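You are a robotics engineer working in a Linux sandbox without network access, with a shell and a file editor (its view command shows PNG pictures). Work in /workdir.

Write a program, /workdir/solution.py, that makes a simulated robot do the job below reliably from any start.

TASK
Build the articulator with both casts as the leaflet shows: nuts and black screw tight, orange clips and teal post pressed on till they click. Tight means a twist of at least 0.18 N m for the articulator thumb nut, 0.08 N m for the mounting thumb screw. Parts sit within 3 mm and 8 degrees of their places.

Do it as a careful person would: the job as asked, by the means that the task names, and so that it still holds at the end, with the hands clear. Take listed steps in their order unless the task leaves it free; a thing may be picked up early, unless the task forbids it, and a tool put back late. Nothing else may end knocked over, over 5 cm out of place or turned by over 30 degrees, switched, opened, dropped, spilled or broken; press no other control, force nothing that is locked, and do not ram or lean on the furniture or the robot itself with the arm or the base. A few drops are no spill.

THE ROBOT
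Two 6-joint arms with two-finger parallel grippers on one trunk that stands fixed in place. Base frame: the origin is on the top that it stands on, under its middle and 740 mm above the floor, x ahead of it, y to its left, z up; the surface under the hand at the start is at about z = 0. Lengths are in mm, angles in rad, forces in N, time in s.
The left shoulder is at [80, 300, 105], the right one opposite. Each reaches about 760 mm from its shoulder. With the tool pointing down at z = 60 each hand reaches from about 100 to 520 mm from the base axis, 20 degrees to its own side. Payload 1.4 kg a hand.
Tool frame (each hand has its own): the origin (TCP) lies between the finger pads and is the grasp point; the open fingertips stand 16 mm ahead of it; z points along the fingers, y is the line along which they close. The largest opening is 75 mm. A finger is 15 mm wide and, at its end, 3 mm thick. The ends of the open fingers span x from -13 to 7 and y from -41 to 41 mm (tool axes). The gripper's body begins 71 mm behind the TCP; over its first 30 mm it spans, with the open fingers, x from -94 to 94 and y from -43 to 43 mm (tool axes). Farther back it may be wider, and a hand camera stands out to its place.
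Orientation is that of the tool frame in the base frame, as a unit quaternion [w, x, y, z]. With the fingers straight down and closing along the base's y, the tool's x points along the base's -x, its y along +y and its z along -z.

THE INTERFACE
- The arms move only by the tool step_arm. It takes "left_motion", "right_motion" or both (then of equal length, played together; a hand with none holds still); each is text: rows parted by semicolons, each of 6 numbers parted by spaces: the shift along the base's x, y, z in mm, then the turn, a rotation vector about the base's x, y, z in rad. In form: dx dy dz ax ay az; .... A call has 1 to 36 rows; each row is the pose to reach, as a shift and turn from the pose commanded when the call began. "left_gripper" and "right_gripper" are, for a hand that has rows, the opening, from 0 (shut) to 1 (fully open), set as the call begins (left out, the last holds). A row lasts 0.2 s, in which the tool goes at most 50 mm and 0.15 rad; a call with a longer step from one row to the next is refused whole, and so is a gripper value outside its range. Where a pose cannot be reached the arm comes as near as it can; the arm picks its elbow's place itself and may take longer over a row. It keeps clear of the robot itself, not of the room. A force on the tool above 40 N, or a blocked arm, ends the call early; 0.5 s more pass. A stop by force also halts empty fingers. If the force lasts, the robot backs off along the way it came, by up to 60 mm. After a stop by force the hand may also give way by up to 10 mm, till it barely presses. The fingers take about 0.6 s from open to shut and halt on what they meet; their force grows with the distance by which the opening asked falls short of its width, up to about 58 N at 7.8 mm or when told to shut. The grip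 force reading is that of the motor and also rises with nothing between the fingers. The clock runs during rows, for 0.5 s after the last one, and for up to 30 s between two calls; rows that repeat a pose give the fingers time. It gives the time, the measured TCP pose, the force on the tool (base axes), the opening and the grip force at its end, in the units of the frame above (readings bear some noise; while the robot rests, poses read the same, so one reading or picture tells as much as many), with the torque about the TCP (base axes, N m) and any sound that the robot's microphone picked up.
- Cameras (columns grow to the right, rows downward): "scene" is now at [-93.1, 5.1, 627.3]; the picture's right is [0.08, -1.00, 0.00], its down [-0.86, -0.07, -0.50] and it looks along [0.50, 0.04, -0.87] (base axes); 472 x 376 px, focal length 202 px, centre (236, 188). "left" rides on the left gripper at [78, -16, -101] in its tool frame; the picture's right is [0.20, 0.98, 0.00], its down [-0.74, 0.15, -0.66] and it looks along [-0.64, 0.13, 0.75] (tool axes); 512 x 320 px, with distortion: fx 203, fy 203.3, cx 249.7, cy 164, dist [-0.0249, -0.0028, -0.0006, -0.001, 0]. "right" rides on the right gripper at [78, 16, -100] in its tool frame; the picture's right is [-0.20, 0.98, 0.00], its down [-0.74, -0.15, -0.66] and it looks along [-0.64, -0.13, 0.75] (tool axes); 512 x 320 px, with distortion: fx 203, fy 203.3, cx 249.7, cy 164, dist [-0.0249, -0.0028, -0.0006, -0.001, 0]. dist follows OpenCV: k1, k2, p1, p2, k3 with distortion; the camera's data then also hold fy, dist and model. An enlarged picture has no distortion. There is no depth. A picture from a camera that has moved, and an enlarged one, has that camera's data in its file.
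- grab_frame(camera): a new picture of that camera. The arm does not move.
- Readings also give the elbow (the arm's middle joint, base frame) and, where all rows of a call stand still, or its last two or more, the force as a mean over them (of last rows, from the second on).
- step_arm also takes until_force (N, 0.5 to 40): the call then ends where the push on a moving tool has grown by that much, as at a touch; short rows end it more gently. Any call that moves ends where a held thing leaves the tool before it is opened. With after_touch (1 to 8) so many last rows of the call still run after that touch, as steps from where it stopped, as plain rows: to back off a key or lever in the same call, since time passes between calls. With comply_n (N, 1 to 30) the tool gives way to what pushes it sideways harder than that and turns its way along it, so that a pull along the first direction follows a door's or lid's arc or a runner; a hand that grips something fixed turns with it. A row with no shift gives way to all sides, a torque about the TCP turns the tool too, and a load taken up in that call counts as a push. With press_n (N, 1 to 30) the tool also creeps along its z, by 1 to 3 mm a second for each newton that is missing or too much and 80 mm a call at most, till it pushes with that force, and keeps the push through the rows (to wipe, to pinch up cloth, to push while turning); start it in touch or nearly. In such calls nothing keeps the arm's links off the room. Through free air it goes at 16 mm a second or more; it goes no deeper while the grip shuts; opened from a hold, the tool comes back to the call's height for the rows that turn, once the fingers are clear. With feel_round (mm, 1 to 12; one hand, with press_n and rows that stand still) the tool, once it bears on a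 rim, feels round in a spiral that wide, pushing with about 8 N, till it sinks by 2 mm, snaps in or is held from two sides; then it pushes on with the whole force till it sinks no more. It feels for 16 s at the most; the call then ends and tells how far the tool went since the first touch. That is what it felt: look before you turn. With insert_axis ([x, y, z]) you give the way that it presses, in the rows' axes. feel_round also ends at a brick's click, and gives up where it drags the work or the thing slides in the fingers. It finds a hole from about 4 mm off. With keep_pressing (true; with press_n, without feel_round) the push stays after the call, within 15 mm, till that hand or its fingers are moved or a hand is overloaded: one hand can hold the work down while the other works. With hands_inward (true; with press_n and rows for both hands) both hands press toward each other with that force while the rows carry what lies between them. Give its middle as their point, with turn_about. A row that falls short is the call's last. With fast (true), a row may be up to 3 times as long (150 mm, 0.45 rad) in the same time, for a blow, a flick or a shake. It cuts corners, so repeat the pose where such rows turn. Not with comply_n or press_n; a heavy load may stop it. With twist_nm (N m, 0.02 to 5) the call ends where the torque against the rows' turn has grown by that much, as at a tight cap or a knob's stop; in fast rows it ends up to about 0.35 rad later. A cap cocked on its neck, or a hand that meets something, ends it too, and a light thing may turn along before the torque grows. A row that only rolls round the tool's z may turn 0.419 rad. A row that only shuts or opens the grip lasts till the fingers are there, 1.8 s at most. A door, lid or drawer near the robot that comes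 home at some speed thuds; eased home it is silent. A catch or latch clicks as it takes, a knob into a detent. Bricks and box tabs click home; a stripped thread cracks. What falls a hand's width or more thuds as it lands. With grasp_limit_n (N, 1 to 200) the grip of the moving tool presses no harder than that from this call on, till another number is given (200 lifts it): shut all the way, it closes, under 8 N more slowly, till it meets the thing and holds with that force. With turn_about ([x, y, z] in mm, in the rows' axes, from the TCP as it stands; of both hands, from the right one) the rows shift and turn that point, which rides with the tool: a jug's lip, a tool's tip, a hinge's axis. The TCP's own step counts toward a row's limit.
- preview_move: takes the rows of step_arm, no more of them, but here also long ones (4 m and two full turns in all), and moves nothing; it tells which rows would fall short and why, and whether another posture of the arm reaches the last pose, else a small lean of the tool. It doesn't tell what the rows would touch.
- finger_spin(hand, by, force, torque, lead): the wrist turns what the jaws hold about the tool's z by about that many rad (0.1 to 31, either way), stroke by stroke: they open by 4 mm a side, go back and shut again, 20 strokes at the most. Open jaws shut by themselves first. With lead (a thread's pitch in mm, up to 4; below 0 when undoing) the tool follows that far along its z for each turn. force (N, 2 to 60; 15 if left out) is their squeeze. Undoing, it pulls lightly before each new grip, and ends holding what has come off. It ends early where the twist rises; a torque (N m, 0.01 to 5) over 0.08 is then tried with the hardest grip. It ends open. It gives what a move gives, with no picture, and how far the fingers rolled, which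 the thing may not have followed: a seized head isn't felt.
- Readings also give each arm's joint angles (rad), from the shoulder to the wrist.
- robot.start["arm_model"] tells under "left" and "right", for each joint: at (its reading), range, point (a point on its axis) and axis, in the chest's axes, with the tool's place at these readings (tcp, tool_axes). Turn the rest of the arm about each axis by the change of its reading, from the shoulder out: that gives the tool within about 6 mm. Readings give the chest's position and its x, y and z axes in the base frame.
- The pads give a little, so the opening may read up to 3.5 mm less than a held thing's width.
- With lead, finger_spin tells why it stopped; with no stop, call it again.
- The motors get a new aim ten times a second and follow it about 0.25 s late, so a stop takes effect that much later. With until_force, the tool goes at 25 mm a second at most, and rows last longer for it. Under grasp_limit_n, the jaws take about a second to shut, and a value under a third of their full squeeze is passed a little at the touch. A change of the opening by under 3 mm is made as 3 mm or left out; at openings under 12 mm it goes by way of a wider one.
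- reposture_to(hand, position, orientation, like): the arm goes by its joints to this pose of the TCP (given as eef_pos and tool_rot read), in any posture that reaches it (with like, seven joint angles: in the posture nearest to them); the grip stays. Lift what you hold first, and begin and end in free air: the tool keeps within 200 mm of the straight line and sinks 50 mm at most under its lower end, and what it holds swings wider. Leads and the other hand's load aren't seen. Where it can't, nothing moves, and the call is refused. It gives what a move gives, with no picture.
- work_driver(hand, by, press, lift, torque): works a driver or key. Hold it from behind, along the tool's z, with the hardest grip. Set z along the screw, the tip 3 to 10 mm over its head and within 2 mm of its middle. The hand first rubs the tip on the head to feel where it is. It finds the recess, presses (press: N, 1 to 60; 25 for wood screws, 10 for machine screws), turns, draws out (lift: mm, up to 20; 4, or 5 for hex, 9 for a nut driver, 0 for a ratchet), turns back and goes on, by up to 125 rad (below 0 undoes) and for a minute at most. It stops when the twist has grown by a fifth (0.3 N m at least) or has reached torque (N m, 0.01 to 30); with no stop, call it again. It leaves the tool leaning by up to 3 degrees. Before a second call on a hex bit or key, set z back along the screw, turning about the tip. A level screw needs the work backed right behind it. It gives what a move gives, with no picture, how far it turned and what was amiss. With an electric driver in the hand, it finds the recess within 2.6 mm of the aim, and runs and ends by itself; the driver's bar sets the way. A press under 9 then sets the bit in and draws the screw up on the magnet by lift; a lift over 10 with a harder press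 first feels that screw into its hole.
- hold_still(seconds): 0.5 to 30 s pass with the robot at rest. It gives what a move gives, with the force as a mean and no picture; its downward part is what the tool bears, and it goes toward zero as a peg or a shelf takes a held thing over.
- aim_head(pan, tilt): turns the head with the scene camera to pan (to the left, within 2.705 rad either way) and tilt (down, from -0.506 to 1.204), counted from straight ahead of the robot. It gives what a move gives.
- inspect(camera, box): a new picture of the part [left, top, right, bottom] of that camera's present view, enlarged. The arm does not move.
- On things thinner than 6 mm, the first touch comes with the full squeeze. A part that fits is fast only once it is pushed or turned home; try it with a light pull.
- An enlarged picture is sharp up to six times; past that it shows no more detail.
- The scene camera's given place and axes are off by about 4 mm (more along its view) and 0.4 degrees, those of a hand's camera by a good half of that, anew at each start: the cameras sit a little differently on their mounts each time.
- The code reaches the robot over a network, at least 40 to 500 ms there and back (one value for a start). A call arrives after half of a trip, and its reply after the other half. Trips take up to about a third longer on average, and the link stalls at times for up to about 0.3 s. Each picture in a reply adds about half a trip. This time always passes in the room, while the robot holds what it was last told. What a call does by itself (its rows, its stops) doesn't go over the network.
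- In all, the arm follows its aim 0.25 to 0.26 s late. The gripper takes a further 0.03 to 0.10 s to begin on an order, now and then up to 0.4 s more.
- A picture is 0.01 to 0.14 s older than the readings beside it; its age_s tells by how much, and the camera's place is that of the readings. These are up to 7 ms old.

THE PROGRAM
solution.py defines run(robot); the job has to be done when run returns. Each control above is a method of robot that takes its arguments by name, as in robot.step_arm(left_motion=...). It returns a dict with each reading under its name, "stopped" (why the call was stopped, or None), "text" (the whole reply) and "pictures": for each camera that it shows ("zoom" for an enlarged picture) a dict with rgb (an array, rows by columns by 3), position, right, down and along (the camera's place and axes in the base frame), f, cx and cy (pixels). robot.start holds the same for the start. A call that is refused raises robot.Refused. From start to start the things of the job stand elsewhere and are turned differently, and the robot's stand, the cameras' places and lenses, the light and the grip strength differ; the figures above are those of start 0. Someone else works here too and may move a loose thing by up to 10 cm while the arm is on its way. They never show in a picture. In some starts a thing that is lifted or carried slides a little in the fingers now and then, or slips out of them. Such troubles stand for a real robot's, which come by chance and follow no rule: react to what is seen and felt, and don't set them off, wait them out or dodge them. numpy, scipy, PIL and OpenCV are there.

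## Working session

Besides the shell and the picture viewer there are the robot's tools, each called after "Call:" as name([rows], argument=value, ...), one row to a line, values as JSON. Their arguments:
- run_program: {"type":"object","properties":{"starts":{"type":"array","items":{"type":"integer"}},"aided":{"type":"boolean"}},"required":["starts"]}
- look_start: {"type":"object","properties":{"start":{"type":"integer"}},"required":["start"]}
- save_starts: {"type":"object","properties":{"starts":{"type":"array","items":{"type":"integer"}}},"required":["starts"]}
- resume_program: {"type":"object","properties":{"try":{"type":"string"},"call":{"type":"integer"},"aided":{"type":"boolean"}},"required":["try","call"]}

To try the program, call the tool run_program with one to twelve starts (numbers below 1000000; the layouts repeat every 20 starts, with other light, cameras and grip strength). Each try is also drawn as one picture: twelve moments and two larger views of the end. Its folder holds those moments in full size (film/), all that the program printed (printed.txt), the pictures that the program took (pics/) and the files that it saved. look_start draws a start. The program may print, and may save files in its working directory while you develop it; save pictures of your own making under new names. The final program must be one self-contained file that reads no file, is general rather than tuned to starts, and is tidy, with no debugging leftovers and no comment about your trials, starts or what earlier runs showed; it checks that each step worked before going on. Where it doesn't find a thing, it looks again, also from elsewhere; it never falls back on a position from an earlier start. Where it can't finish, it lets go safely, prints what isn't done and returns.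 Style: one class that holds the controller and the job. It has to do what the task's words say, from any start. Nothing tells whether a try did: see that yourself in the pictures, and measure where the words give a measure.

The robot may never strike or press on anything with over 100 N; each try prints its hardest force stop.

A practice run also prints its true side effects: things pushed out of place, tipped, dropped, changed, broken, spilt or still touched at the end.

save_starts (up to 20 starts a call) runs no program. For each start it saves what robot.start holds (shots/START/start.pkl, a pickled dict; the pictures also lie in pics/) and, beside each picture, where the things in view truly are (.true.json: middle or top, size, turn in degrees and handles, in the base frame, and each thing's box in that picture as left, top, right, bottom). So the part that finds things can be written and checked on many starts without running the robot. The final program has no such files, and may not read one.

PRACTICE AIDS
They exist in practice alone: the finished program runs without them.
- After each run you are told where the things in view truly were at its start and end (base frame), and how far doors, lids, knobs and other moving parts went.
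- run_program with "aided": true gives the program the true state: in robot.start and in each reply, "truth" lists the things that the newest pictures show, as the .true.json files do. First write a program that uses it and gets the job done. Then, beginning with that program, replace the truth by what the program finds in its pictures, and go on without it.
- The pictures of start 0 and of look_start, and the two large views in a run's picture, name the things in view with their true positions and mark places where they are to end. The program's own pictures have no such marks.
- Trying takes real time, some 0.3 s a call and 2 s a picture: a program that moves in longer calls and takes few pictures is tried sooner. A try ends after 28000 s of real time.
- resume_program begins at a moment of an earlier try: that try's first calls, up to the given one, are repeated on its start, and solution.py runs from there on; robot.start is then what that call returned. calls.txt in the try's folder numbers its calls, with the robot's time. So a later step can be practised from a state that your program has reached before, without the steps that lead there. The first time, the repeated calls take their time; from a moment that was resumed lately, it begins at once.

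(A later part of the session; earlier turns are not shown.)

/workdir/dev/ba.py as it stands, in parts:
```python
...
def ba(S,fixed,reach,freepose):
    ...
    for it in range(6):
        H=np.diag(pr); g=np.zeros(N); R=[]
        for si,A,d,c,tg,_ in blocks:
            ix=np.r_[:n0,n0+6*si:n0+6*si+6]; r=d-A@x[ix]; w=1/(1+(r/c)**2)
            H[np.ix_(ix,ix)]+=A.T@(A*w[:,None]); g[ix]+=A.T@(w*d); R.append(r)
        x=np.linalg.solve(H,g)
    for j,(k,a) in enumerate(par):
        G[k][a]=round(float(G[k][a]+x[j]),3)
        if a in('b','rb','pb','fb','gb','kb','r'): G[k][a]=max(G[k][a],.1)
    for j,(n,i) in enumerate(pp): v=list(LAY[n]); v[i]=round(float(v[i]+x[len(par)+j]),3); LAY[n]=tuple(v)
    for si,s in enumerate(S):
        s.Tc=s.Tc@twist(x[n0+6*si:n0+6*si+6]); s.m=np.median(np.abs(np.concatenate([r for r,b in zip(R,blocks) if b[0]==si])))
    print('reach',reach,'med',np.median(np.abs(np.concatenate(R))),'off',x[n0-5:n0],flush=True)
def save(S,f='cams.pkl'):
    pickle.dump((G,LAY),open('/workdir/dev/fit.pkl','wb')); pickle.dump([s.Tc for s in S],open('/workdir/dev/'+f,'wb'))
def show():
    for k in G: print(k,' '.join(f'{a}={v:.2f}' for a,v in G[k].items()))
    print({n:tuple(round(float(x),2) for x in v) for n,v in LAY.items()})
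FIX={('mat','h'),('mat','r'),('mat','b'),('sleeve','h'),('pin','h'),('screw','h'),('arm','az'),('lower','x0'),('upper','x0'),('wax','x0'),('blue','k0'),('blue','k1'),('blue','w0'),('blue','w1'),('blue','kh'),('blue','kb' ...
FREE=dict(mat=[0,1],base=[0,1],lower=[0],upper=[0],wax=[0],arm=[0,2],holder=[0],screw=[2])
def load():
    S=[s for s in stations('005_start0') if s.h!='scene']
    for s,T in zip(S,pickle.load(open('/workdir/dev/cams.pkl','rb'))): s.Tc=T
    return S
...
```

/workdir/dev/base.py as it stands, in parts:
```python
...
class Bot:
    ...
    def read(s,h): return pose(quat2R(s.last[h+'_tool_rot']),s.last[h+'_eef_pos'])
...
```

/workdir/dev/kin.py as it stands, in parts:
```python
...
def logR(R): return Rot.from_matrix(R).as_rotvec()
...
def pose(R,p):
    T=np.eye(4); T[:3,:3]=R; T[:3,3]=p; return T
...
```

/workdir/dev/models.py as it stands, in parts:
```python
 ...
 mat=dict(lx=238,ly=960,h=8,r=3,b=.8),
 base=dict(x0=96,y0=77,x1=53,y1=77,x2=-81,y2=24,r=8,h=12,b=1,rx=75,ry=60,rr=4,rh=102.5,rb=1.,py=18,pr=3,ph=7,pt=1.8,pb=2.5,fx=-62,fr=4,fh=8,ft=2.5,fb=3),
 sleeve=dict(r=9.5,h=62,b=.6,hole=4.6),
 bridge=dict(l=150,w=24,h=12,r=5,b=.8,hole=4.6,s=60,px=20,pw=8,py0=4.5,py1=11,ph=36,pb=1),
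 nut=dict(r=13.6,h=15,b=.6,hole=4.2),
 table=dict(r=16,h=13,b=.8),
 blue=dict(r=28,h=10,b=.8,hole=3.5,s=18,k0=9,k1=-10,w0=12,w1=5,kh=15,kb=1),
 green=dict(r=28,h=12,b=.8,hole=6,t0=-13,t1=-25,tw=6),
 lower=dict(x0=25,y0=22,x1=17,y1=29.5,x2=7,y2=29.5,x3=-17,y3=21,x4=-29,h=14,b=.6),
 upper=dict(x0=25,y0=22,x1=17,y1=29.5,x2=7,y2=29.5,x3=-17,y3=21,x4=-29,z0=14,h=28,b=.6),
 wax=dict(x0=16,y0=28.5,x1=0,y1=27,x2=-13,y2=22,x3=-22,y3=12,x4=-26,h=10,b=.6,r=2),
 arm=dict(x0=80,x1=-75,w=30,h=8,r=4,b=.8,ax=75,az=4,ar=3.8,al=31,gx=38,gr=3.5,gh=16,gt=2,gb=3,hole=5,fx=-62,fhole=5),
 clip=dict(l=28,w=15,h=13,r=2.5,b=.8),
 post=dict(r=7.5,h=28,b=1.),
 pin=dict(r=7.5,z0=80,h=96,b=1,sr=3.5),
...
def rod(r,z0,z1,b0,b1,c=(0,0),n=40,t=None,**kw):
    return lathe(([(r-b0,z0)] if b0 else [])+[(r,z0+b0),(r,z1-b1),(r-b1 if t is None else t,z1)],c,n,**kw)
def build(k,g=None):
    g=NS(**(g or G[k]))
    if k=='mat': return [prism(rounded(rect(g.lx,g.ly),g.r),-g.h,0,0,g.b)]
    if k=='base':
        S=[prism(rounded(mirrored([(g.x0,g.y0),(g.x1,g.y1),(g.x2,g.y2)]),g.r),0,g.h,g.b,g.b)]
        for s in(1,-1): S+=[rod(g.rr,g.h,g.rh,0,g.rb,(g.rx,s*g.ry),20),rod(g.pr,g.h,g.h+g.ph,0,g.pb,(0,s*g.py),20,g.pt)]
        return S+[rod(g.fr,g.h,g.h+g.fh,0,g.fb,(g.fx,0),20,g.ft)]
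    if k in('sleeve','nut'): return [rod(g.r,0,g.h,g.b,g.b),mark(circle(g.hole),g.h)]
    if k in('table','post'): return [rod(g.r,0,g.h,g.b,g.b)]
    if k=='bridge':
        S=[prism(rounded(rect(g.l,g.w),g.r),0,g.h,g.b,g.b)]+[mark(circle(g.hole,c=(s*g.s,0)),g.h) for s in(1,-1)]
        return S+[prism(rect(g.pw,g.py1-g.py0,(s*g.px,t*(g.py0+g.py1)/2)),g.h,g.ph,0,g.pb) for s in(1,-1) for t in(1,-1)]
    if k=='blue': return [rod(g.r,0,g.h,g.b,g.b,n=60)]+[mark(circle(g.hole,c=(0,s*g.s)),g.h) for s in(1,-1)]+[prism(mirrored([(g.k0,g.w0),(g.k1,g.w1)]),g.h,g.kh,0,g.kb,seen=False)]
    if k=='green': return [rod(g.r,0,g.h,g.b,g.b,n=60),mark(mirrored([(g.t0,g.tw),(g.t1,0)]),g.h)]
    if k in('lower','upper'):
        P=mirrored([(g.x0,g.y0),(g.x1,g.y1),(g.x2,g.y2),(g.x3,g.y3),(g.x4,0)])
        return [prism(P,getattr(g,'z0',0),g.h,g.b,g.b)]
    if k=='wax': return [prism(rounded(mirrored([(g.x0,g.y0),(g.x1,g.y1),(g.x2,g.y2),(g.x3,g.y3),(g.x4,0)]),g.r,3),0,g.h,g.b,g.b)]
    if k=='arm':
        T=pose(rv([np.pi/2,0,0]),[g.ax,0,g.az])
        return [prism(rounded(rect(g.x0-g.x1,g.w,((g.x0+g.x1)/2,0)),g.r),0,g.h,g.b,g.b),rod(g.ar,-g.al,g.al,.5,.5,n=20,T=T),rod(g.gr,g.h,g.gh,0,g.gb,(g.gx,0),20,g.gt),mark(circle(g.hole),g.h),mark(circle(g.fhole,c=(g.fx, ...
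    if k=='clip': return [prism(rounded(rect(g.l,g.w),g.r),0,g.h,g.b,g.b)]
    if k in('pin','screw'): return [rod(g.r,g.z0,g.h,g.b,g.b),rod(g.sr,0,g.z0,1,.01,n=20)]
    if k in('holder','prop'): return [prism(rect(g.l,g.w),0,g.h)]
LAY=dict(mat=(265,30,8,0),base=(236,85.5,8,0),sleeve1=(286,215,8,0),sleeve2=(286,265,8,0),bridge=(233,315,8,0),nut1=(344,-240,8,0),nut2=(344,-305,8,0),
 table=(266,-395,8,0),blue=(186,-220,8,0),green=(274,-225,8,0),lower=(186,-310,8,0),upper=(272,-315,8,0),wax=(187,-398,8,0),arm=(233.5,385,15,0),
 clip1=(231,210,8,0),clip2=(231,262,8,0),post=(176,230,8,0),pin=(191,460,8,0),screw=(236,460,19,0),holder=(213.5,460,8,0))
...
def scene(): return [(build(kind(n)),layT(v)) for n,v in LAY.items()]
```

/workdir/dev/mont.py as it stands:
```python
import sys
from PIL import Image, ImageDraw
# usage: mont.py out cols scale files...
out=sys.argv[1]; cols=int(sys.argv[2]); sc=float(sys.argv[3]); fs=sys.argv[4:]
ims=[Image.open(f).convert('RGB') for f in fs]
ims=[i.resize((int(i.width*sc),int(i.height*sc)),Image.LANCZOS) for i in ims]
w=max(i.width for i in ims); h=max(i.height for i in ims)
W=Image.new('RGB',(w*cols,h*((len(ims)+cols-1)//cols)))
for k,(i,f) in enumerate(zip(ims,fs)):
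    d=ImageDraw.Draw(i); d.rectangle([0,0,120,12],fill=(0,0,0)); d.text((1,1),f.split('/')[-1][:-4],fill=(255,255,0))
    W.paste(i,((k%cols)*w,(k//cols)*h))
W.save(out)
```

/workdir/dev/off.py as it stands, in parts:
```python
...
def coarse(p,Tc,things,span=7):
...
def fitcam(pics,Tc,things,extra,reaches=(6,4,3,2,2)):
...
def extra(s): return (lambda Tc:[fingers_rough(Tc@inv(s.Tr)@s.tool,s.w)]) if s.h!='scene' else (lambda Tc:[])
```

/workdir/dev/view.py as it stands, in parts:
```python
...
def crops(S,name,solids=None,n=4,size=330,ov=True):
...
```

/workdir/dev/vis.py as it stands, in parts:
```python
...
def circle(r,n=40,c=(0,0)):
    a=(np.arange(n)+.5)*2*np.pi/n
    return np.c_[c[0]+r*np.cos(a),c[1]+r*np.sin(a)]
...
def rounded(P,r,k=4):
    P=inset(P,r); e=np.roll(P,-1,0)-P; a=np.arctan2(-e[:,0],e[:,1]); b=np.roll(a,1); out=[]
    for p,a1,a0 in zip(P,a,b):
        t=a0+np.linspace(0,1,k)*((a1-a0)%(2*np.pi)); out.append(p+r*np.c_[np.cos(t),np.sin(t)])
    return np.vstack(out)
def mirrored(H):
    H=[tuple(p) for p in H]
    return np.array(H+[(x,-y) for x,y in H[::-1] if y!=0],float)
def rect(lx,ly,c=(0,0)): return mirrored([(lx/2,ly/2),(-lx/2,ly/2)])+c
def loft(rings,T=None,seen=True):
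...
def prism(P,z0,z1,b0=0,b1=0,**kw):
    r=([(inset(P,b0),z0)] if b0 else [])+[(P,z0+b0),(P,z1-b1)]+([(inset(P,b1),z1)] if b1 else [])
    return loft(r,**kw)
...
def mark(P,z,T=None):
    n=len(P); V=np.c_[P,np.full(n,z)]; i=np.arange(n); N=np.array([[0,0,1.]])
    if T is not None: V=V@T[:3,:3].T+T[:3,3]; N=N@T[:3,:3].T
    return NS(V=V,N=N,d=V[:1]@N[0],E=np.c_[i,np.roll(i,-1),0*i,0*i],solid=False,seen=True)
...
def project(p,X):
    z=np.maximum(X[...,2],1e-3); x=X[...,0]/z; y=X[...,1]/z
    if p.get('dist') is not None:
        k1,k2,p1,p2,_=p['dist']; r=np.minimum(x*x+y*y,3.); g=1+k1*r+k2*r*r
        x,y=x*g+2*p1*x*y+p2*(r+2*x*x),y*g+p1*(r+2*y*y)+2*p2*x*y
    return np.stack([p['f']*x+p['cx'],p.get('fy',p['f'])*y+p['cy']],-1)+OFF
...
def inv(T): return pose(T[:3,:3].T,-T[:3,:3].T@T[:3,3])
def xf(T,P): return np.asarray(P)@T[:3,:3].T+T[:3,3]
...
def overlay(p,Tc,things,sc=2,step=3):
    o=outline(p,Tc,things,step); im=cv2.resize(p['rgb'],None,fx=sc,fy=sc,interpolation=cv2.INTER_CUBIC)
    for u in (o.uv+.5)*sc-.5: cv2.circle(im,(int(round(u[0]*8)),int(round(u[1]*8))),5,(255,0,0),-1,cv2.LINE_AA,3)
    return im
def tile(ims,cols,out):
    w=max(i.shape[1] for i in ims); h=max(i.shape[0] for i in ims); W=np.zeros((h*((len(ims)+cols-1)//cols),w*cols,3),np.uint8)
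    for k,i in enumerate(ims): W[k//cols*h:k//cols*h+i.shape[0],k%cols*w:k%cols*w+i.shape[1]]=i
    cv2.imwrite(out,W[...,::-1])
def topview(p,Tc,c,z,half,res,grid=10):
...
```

View /workdir/pics/m.png

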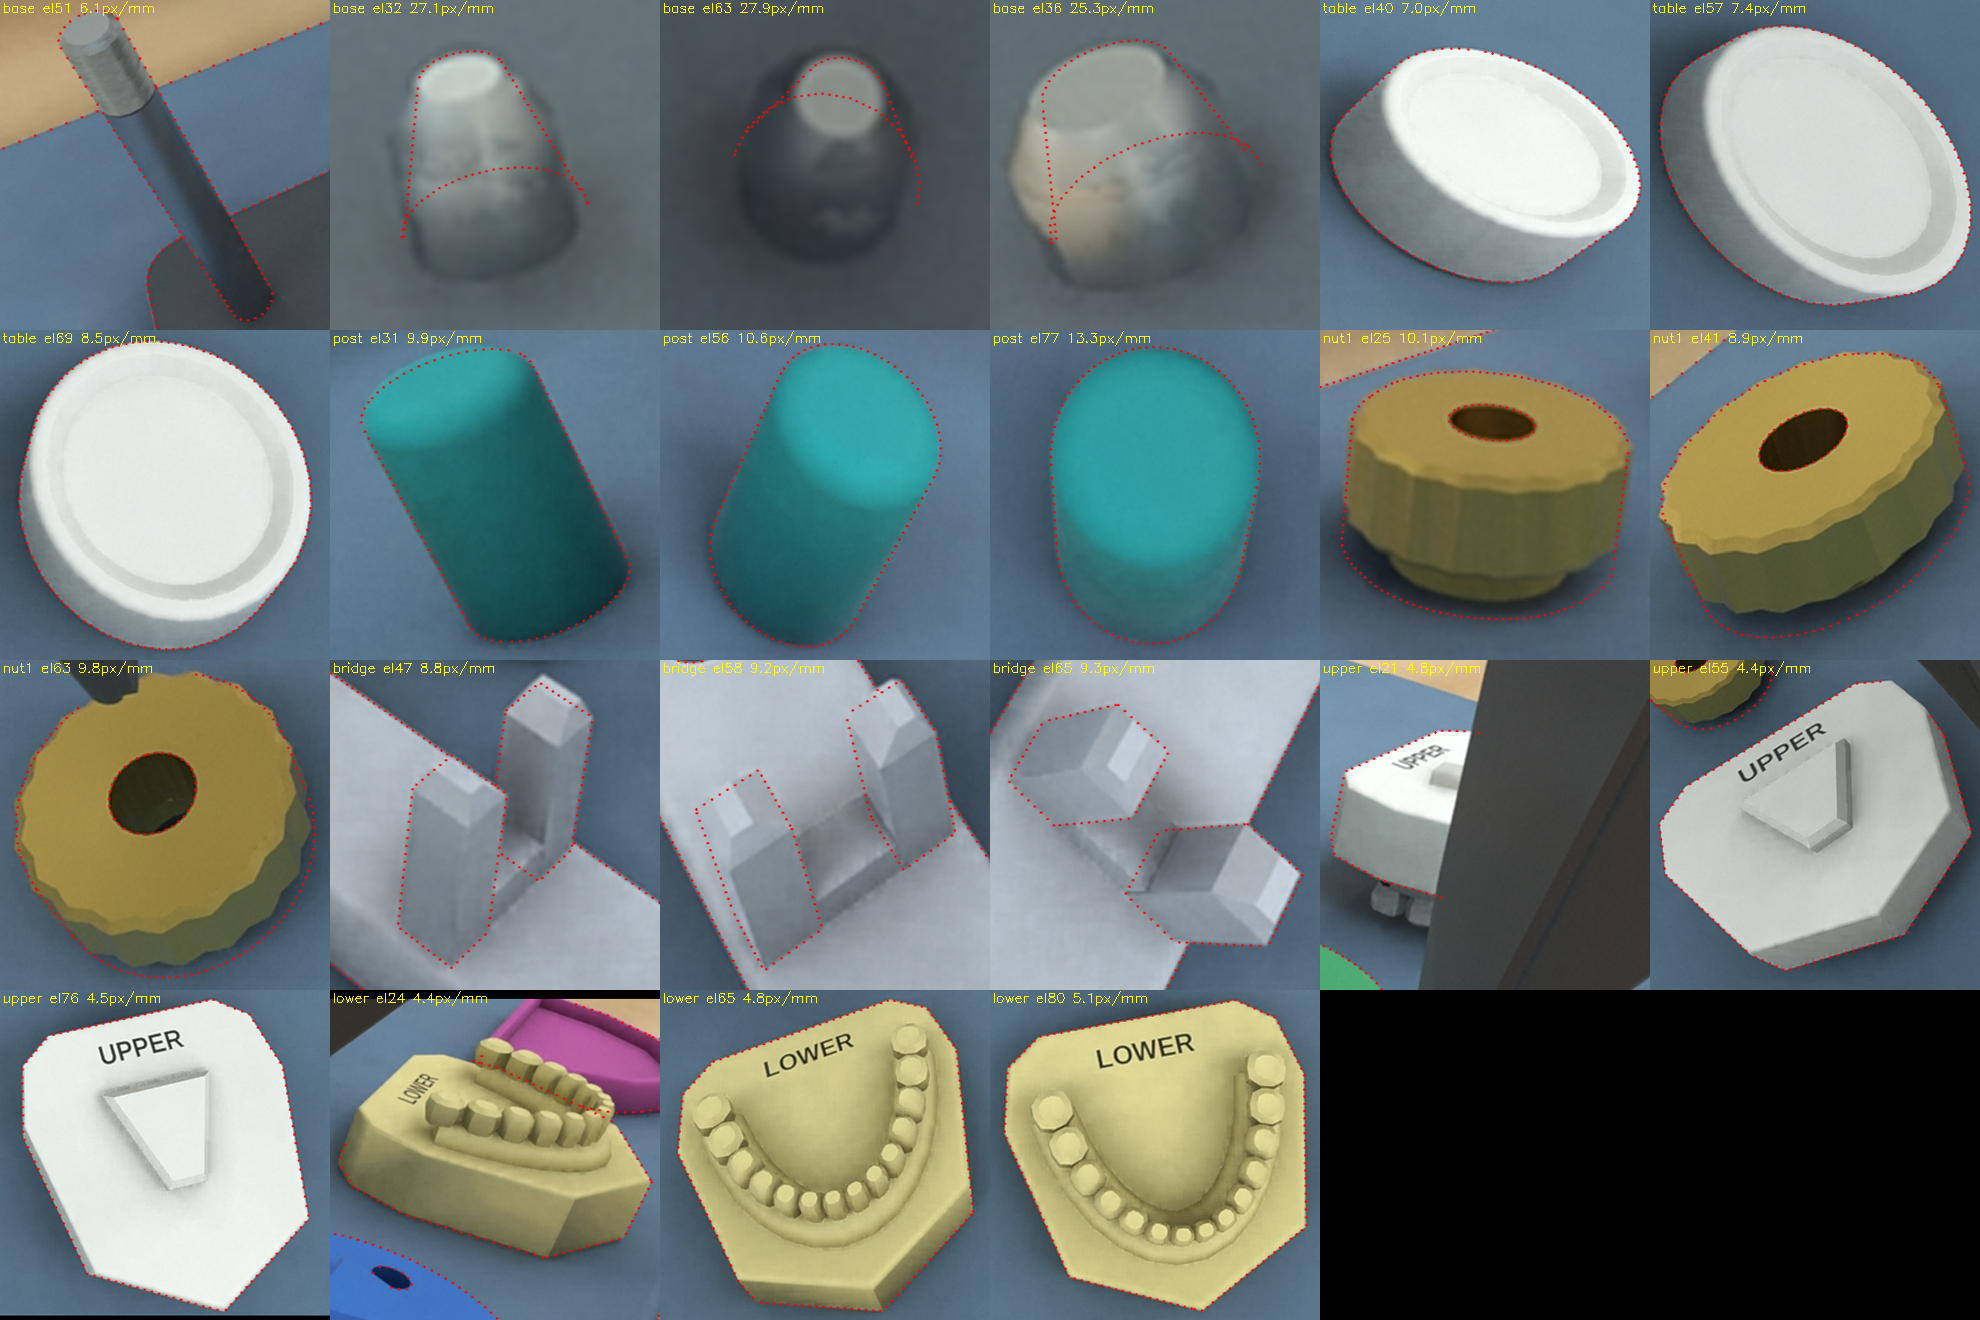

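```bash
cd /workdir/dev; python3 - <<'EOF'
import re,pickle
t=open('models.py').read()
t=t.replace("nut=dict(r=13.6,h=15,b=.6,hole=4.2)","nut=dict(r=13.6,h=15,b=.6,hole=4.2,z0=4.5,br=10,b0=.6)")
t=t.replace("    if k in('sleeve','nut')","    if k=='nut': return [rod(g.r,g.z0,g.h,g.b0,g.b),mark(circle(g.hole),g.h),rod(g.br,0,g.z0,.3,.01)]\n    if k in('sleeve',)")
t=t.replace("table=dict(r=16,h=13,b=.8)","table=dict(r=16,h=13,b=.8,b0=.5)").replace("post=dict(r=7.5,h=28,b=1.)","post=dict(r=7.5,h=28,b=1.,b0=.5)")
t=t.replace("return [rod(g.r,0,g.h,g.b,g.b)]\n    if k=='bridge'","return [rod(g.r,0,g.h,g.b0,g.b)]\n    if k=='bridge'")
t=t.replace("ft=2.5,fb=3)","ft=2.5,fb=3,b0=.5)").replace("g.r),0,g.h,g.b,g.b)]\n        for s in(1,-1): S+=","g.r),0,g.h,g.b0,g.b)]\n        for s in(1,-1): S+=")
t=t.replace("ph=36,pb=1)","ph=36,pb=1,tx=4,t0=7,t1=9)")
t=t.replace("prism(rect(g.pw,g.py1-g.py0,(s*g.px,t*(g.py0+g.py1)/2)),g.h,g.ph,0,g.pb)","loft([(rect(g.pw,g.py1-g.py0,(s*g.px,t*(g.py0+g.py1)/2)),z) for z in(g.h,g.ph-g.pb)]+[(rect(g.tx,g.t1-g.t0,(s*g.px,t*(g.t0+g.t1)/2)),g.ph)])")
t=t.replace("        return [prism(P,getattr(g,'z0',0),g.h,g.b,g.b)]","""        teeth=mirrored([(14,25),(0,23),(-14,16),(-22,5)])
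        if k=='lower': return [prism(P,0,g.h,g.b0,g.b),prism(teeth,g.h,28,seen=False)]
        return [prism(P,g.z0,g.h,g.b0,g.b),prism(teeth,0,g.z0,seen=False),prism(mirrored([(9,12),(-10,5)]),g.h,33,0,1,seen=False)]""")
t=t.replace("x4=-29,h=14,b=.6)","x4=-29,h=14,b=.6,b0=.5)").replace("z0=14,h=28,b=.6)","z0=14,h=28,b=.6,b0=.5)")
open('models.py','w').write(t)
G,L=pickle.load(open('fit.pkl','rb'))
G['base'].update(h=13,b=1,ph=8,pb=4,fh=8,fb=4,pr=3,fr=4); G['bridge'].update(ph=36,pb=3.5); G['post'].update(h=27,b=1)
pickle.dump((G,L),open('fit.pkl','wb'))
t=open('ba.py').read()
t=t.replace("if a in('b',","if k=='base' and a in('pb','fb'): G[k][a]=min(G[k][a],G[k][a[0]+'h']-.5)\n        if a in('b','b0',")
open('ba.py','w').write(t)
EOF
cat > ba2.py <<'EOF'
from view import *
S=load(); S34=S[:34]
th=scene()
for i in (29,32):
    s=S[i]; s.Tc=coarse(s.pics[0],S[i-1].Tc@inv(S[i-1].Tr)@s.Tr if 0 else s.Tr,th+extra(s)(s.Tr),9); s.Tc,s.m,n=fitcam(s.pics[:1],s.Tc,th,extra(s),(10,8,6,4,3,2,2))
for reach in (3,2,2,1.5,1.2,1.2,1.2): ba(S34,FIX,reach,FREE)
print(np.array([s.m for s in S34])); show(); save(S)
ims=[]
for n,so,k in [('base',[2],2),('wax',None,3),('arm',[1],2),('arm',[2],1),('arm',[3],1),('arm',[4],1),('clip1',None,2),('pin',[0],2),('screw',None,2),('blue',None,2)]: ims+=crops(S34,n,so,k,300)
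tile(ims,6,'../pics/m.png')
P='/workdir/runs/005_start0/pics/'
import glob; print([f[-14:] for f in sorted(glob.glob(P+'*.png'))][-24:])
EOF
python3 ba2.py
```

```text
reach 3 med 0.28023950241412904 off [ 0.    0.    0.08  0.03 -0.11]
reach 2 med 0.24552091981984966 off [ 0.    0.    0.07  0.04 -0.1 ]
reach 2 med 0.24179999257050547 off [ 0.    0.    0.06  0.03 -0.09]
reach 1.5 med 0.22829724441831112 off [ 0.    0.    0.05  0.04 -0.09]
reach 1.2 med 0.2188938079918904 off [ 0.    0.    0.05  0.03 -0.09]
reach 1.2 med 0.2180479146362797 off [ 0.    0.    0.06  0.04 -0.09]
reach 1.2 med 0.21571898590004948 off [ 0.    0.    0.06  0.04 -0.09]
[0.24 0.24 0.18 0.18 0.23 0.2  0.2  0.18 0.19 0.17 0.22 0.21 0.21 0.27 0.16 0.28 0.18 0.25 0.2  0.16 0.19 0.25 0.17 0.16 0.17 0.25 0.22 0.21 0.24 0.75 0.28 0.27 0.17 0.28]
mat lx=238.66 ly=958.31 h=8.00 r=3.00 b=0.80
base x0=95.92 y0=77.87 x1=51.75 y1=77.86 x2=-81.86 y2=23.91 r=7.70 h=13.90 b=0.79 rx=74.13 ry=60.11 rr=3.97 rh=105.16 rb=1.28 py=18.05 pr=3.09 ph=7.06 pt=1.51 pb=5.17 fx=-62.04 fr=4.15 fh=7.04 ft=2.48 fb=6.54 b0=2.48
sleeve r=9.57 h=62.00 b=0.67 hole=4.44
bridge l=150.04 w=23.97 h=11.93 r=5.73 b=0.53 hole=4.47 s=60.05 px=20.02 pw=8.11 py0=4.45 py1=10.56 ph=35.94 pb=3.01 tx=5.69 t0=7.03 t1=9.39
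nut r=13.81 h=15.40 b=1.12 hole=4.29 z0=5.37 br=8.88 b0=0.10
table r=16.02 h=14.79 b=0.86 b0=1.57
blue r=27.98 h=10.46 b=0.99 hole=3.33 s=17.98 k0=9.00 k1=-10.00 w0=12.00 w1=5.00 kh=15.00 kb=1.00
green r=28.02 h=12.76 b=1.43 hole=6.00 t0=-12.83 t1=-25.28 tw=6.25
lower x0=25.00 y0=20.02 x1=19.96 y1=27.06 x2=7.99 y2=29.51 x3=-19.03 y3=22.00 x4=-28.96 h=16.32 b=0.54 b0=1.66
upper x0=25.00 y0=19.86 x1=20.04 y1=27.02 x2=8.00 y2=29.46 x3=-18.97 y3=22.00 x4=-28.95 z0=12.56 h=28.52 b=0.60 b0=0.62
wax x0=16.00 y0=26.46 x1=-3.08 y1=25.14 x2=-16.56 y2=18.39 x3=-23.38 y3=7.84 x4=-26.20 h=10.42 b=0.15 r=1.69
arm x0=79.66 x1=-75.28 w=30.52 h=7.88 r=3.91 b=0.38 ax=75.52 az=4.00 ar=3.35 al=30.17 gx=40.68 gr=3.48 gh=15.22 gt=2.57 gb=1.59 hole=4.05 fx=-61.29 fhole=5.03
clip l=27.90 w=15.06 h=13.08 r=2.91 b=0.71
post r=7.44 h=27.97 b=2.14 b0=0.24
pin r=7.44 z0=77.95 h=96.00 b=1.68 sr=3.50
screw r=13.22 z0=14.39 h=26.00 b=0.86 sr=3.50
holder l=75.57 w=31.23 h=21.52
prop l=10.00 w=44.00 h=7.00
{'mat': (265.84, 29.65, 8.0, 0.0), 'base': (236.04, 84.84, 8.0, 0.0), 'sleeve1': (286.0, 215.0, 8.0, 0.0), 'sleeve2': (286.0, 265.0, 8.0, 0.0), 'bridge': (233.0, 315.0, 8.0, 0.0), 'nut1': (344.0, -240.0, 8.0, 0.0), 'nut2': (344.0, -305.0, 8.0, 0.0), 'table': (266.0, -395.0, 8.0, 0.0), 'blue': (186.0, -220.0, 8.0, 0.0), 'green': (274.0, -225.0, 8.0, 0.0), 'lower': (186.01, -310.0, 8.0, 0.0), 'upper': (272.0, -315.0, 8.0, 0.0), 'wax': (186.63, -398.0, 8.0, 0.0), 'arm': (233.27, 385.0, 15.02, 0.0), 'clip1': (231.0, 210.0, 8.0, 0.0), 'clip2': (231.0, 262.0, 8.0, 0.0), 'post': (176.0, 230.0, 8.0, 0.0), 'pin': (191.0, 460.0, 8.0, 0.0), 'screw': (236.0, 460.0, 18.58, 0.0), 'holder': (214.01, 460.0, 8.0, 0.0)}
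['s/228_zoom.png', 's/236_left.png', 's/237_zoom.png', 's/239_left.png', 's/240_zoom.png', 's/242_left.png', 's/243_zoom.png', 's/246_left.png', 's/247_zoom.png', 's/250_left.png', '/251_right.png', 's/252_zoom.png', '/253_scene.png', 's/254_zoom.png', 's/256_left.png', '/257_right.png', 's/258_zoom.png', '/259_scene.png', 's/260_zoom.png', 's/262_left.png', '/263_right.png', 's/264_zoom.png', '/265_scene.png', 's/266_zoom.png']
```

View /workdir/pics/m.png

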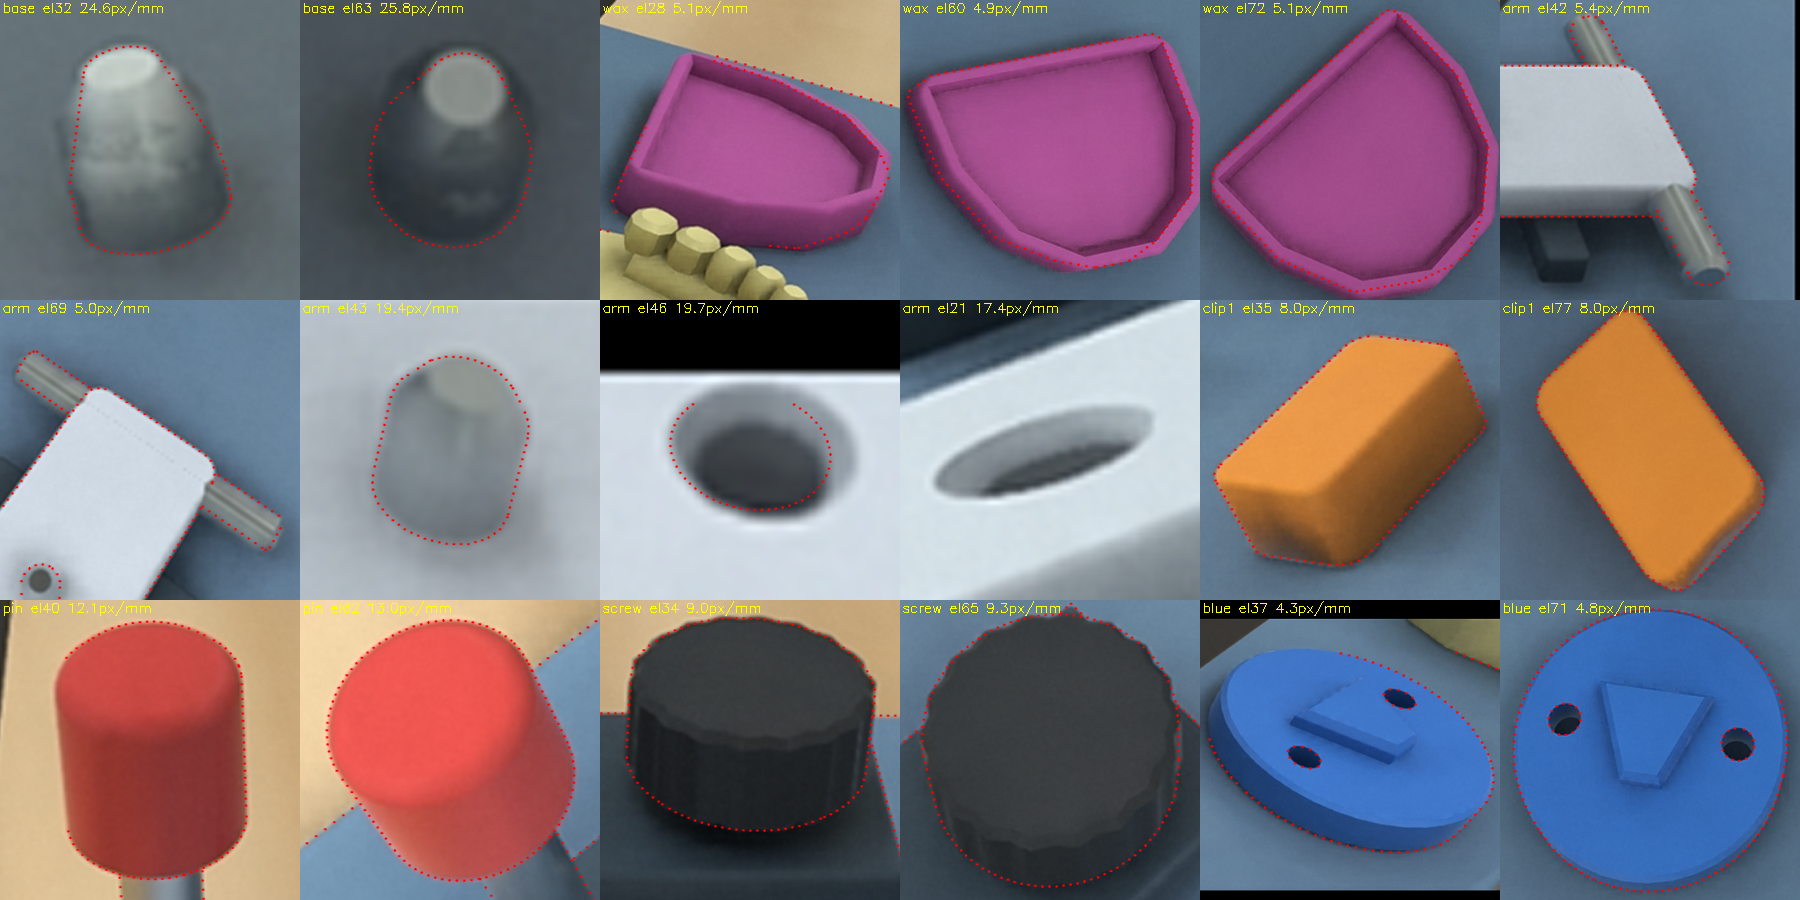

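```bash
cd /workdir; P=runs/005_start0/pics; python3 dev/mont.py pics/m.png 4 .95 $P/237_zoom.png $P/243_zoom.png $P/247_zoom.png $P/246_left.png $P/252_zoom.png $P/258_zoom.png $P/264_zoom.png $P/236_left.png $P/254_zoom.png $P/260_zoom.png $P/266_zoom.png; cd dev; python3 - <<'EOF'
from view import *
S=load()[:34]; ims=[]
c=[]
for s in S:
    for p in s.pics:
        X=xf(inv(s.Tc),[186.6,-398,18]); uv=project(p,X)
        if p['f']>300 and (np.abs(uv-[256,160])<[120,70]).all(): d=s.Tc[:3,3]-[186,-398,18]; c.append((-d[2]/np.linalg.norm(d),s,p))
c.sort(key=lambda x:x[0])
tile([topview(p,s.Tc,(186,-398),18,(32,34),8,5) for _,s,p in c[:3]],3,'../pics/m2.png')
EOF
```

```text
(no output)
```

View /workdir/pics/m.png

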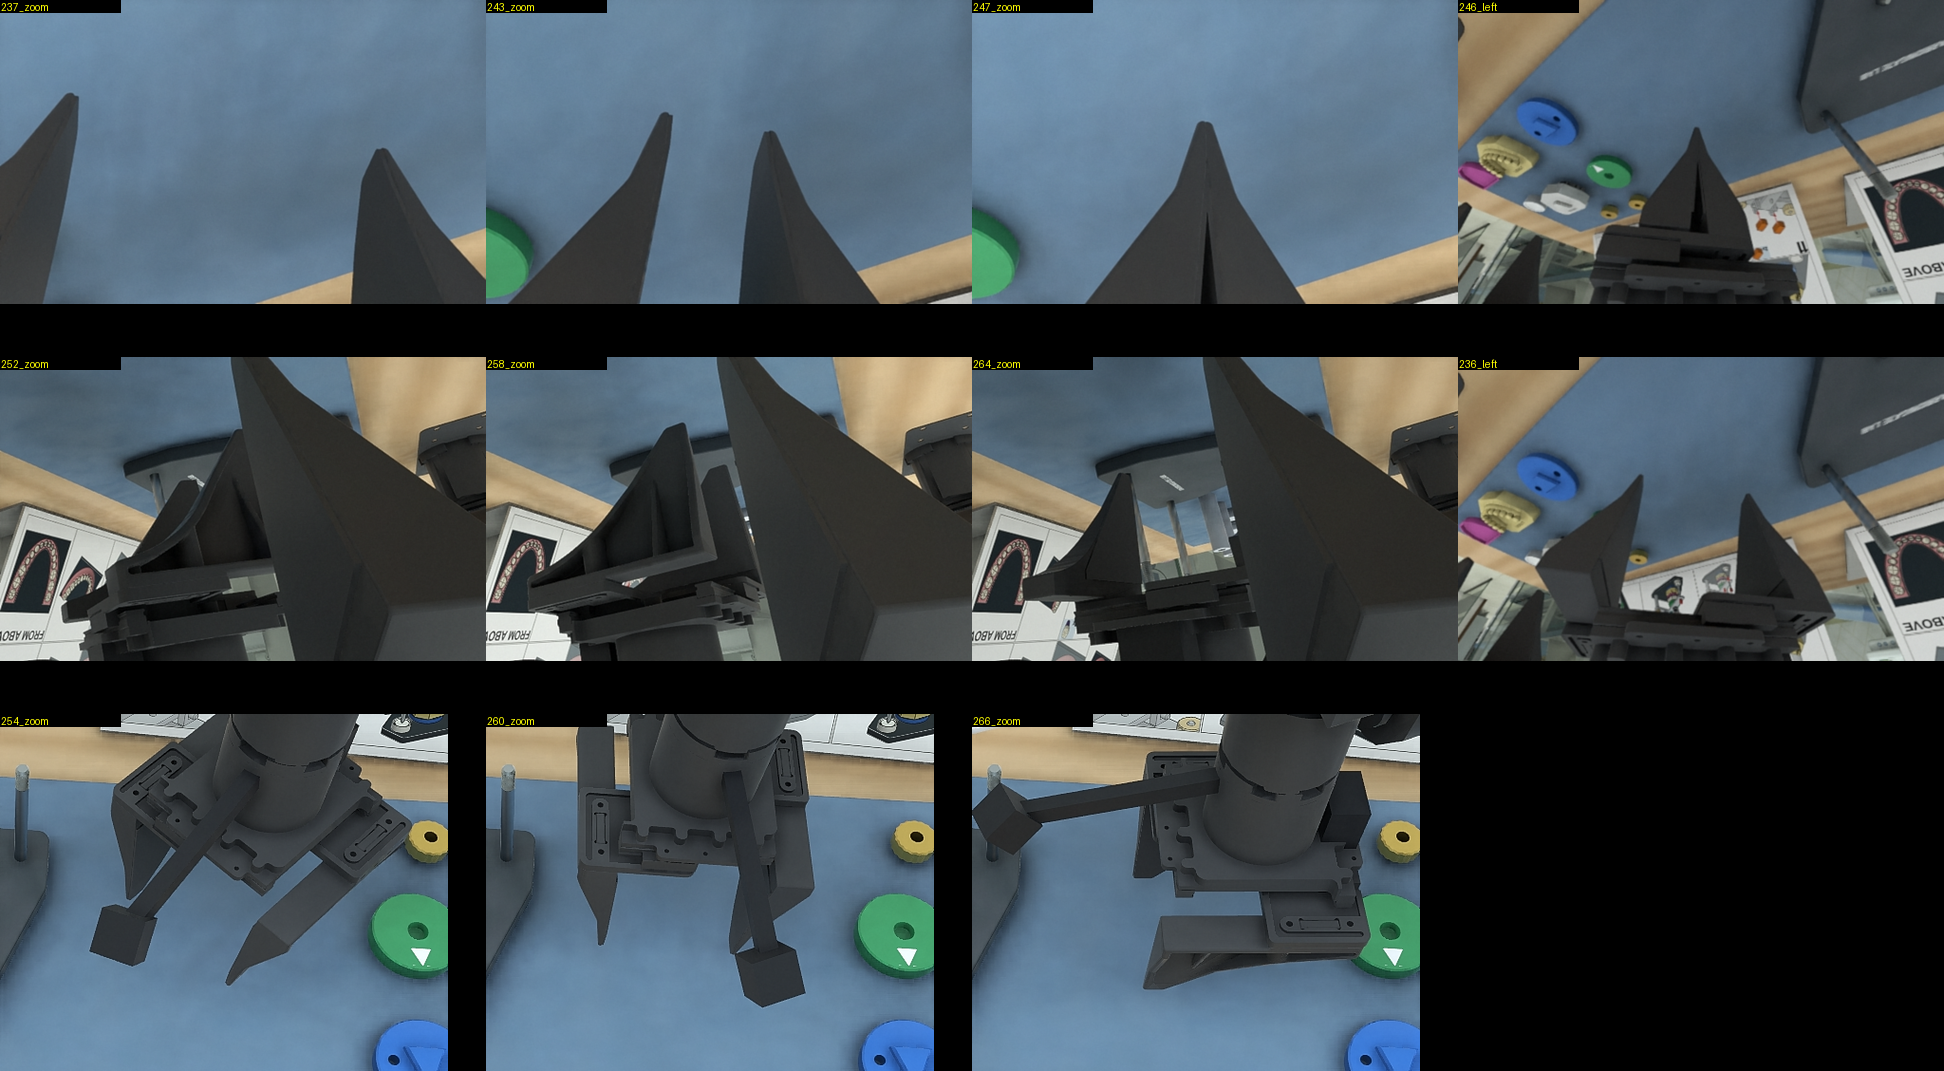

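View /workdir/pics/m2.png

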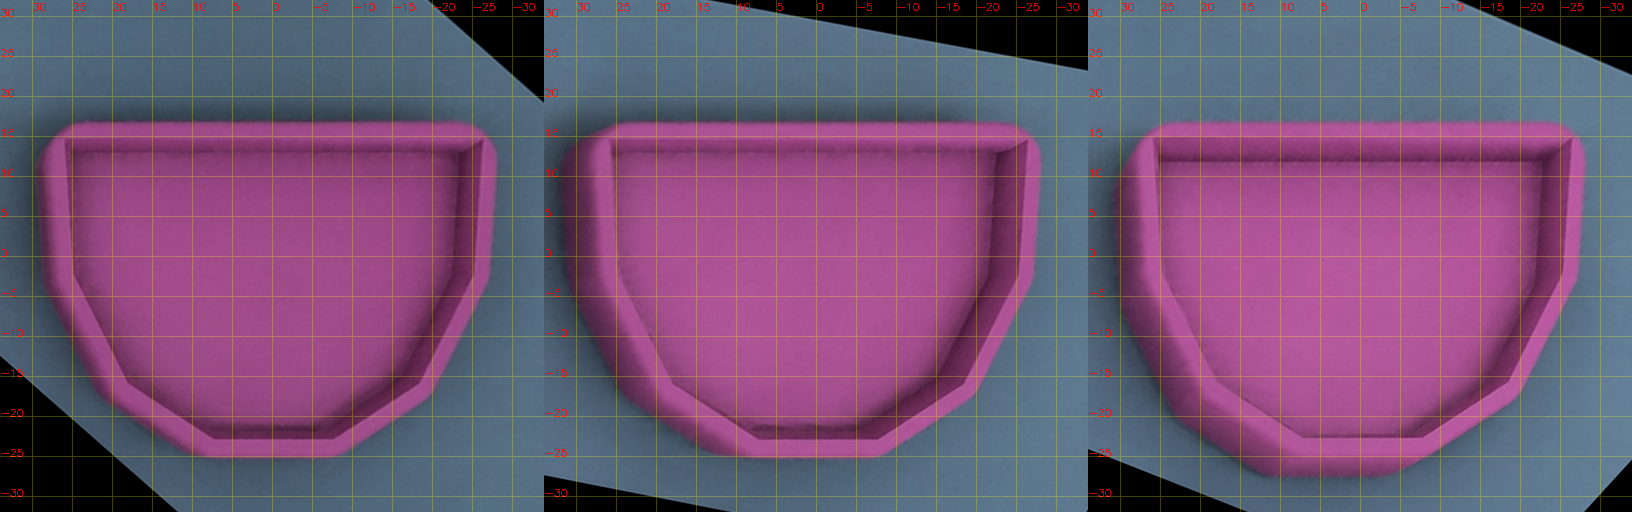

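```bash
cd /workdir/dev; python3 - <<'EOF'
import pickle
t=open('models.py').read()
t=t.replace("wax=dict(x0=16,y0=28.5,x1=0,y1=27,x2=-13,y2=22,x3=-22,y3=12,x4=-26,h=10,b=.6,r=2)","wax=dict(x0=17,y0=28,x1=-3,y1=27,x2=-17.5,y2=20,x3=-25,y3=8,h=10,b=.3,r=2,b0=.3,g=.6)")
t=t.replace("    if k=='wax': return [prism(rounded(mirrored([(g.x0,g.y0),(g.x1,g.y1),(g.x2,g.y2),(g.x3,g.y3),(g.x4,0)]),g.r,3),0,g.h,g.b,g.b)]",
"    if k=='wax': return [prism(rounded(mirrored([(g.x0,g.y0),(g.x1,g.y1),(g.x2,g.y2),(g.x3,g.y3)]),g.r,3),0,g.h,g.b0,g.b)]")
t=t.replace("blue=dict(r=28,","blue=dict(b0=.8,r=28,").replace("green=dict(r=28,","green=dict(b0=.8,r=28,").replace("rod(g.r,0,g.h,g.b,g.b,n=60)","rod(g.r,0,g.h,g.b0,g.b,n=60)")
open('models.py','w').write(t)
G,L=pickle.load(open('fit.pkl','rb')); G['wax']=dict(x0=17,y0=28,x1=-3,y1=27,x2=-17.5,y2=20,x3=-25,y3=8,h=10,b=.3,r=2,b0=.3); L['wax']=(186,-398,8,0)
G['arm'].update(hole=4.8,fhole=5.6,x0=79.66+1.2,x1=-75.28+1.2,ax=76.7,gx=41.9,fx=-60.5); L['arm']=(232.07,385,15,0)
pickle.dump((G,L),open('fit.pkl','wb'))
t=open('ba.py').read()
t=t.replace("('wax','x0'),","").replace("wax=[0],","")
open('ba.py','w').write(t)
EOF
cat > fing.py <<'EOF'
from view import *
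from scipy.optimize import least_squares
F=dict(z0=16,f0=3.5,b0=-6,i0=0,t0=1.3,u0=1.3, z1=-8,f1=6,b1=-22,i1=0,t1=5,u1=5, z2=-50,f2=9,b2=-60,i2=1.5,t2=22,u2=22)
def finger(F,w):
    S=[]
    for s in(1,-1):
        R=[]
        for k in '210':
            f,b,i,t,u=(F[c+k] for c in 'fbitu'); P=np.array([(f,i),(f,t),(b,u),(b,i)])+[0,w/2]
            R.append((P if s>0 else (P*[1,-1])[::-1],F['z'+k]))
        S+=[loft(R[:2]),loft(R[1:])]
    return S+[prism(rect(120,200,(-45,0)),-130,F['z2']+8,seen=False)]
def nominal_mount(h,S):
    return pose(Rot.from_matrix([ (inv(s.tool)@s.Tr)[:3,:3] for s in S if s.h==h]).mean().as_matrix(),np.mean([(inv(s.tool)@s.Tr)[:3,3] for s in S if s.h==h],0))
if __name__=='__main__':
    S=load(); th=scene()
    s=S[29]; print(s.tool[:3,3]); s.Tc,s.m,n=fitcam(s.pics[:1],coarse(s.pics[0],S[28].Tc@inv(S[28].Tr)@s.Tr,th+extra(s)(s.Tr),4),th,extra(s)); print(s.m)
    for reach in (2,1.5,1.2,1.2): ba(S[:29]+S[30:34],FIX,reach,FREE)
    save(S)
    for k in('wax','arm','blue','green'): print(k,G[k],LAY[k])
    M={h:nominal_mount(h,S) for h in('left','right')}
    for h in M: print(M[h][:3,3],logR(M[h][:3,:3]).round(5).tolist())
    pickle.dump(M,open('mount.pkl','wb'))
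    for i,s in enumerate(S[34:]): print(34+i,s.h,len(s.pics),s.w,s.m)
    ims=[overlay(p,M['left'],[(finger(F,S[i].w),np.eye(4))],1) for i in(34,35,36,37) for p in S[i].pics]
    tile(ims,4,'../pics/m.png')
EOF
python3 fing.py
```

```text
[228.8 -70.5  69.6]
0.25643996108438083
reach 2 med 0.22074961575390356 off [ 0.    0.    0.06  0.05 -0.09]
reach 1.5 med 0.2138761734577322 off [ 0.    0.    0.06  0.05 -0.09]
reach 1.2 med 0.2077323979699969 off [ 0.    0.    0.07  0.04 -0.08]
reach 1.2 med 0.20784239056905027 off [ 0.    0.    0.07  0.04 -0.08]
wax {'x0': 16.788, 'y0': 28.489, 'x1': -2.949, 'y1': 27.221, 'x2': -17.534, 'y2': 19.883, 'x3': -25.237, 'y3': 8.086, 'h': 9.007, 'b': 0.1, 'r': 4.25, 'b0': 0.806, 'g': 0.6} (186, -398, 8, 0)
arm {'x0': 79.668, 'x1': -75.238, 'w': 30.51, 'h': 7.552, 'r': 3.9, 'b': 0.208, 'ax': 75.422, 'az': 4, 'ar': 3.345, 'al': 30.126, 'gx': 40.727, 'gr': 3.477, 'gh': 15.224, 'gt': 2.451, 'gb': 1.763, 'hole': 3.981, 'fx': -61.29, 'fhole': 5.025} (233.245, 385, 15.19, 0)
blue {'b0': 0.1, 'r': 27.946, 'h': 10.039, 'b': 0.981, 'hole': 3.322, 's': 17.977, 'k0': 9, 'k1': -10, 'w0': 12, 'w1': 5, 'kh': 15, 'kb': 1} (186, -220, 8, 0)
green {'b0': 0.258, 'r': 27.967, 'h': 12.563, 'b': 1.541, 'hole': 6, 't0': -12.958, 't1': -25.414, 'tw': 6.242} (274, -225, 8, 0)
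[ 77.88 -14.7  -99.85] [-0.59822, -0.48843, 1.30348]
[  76.99   16.96 -100.87] [-0.51329, -0.6321, 1.69013]Traceback (most recent call last):
  File "/workdir/dev/fing.py", line 24, in <module>
    for i,s in enumerate(S[34:]): print(34+i,s.h,len(s.pics),s.w,s.m)
                                                                 ^^^
AttributeError: 'types.SimpleNamespace' object has no attribute 'm'
```

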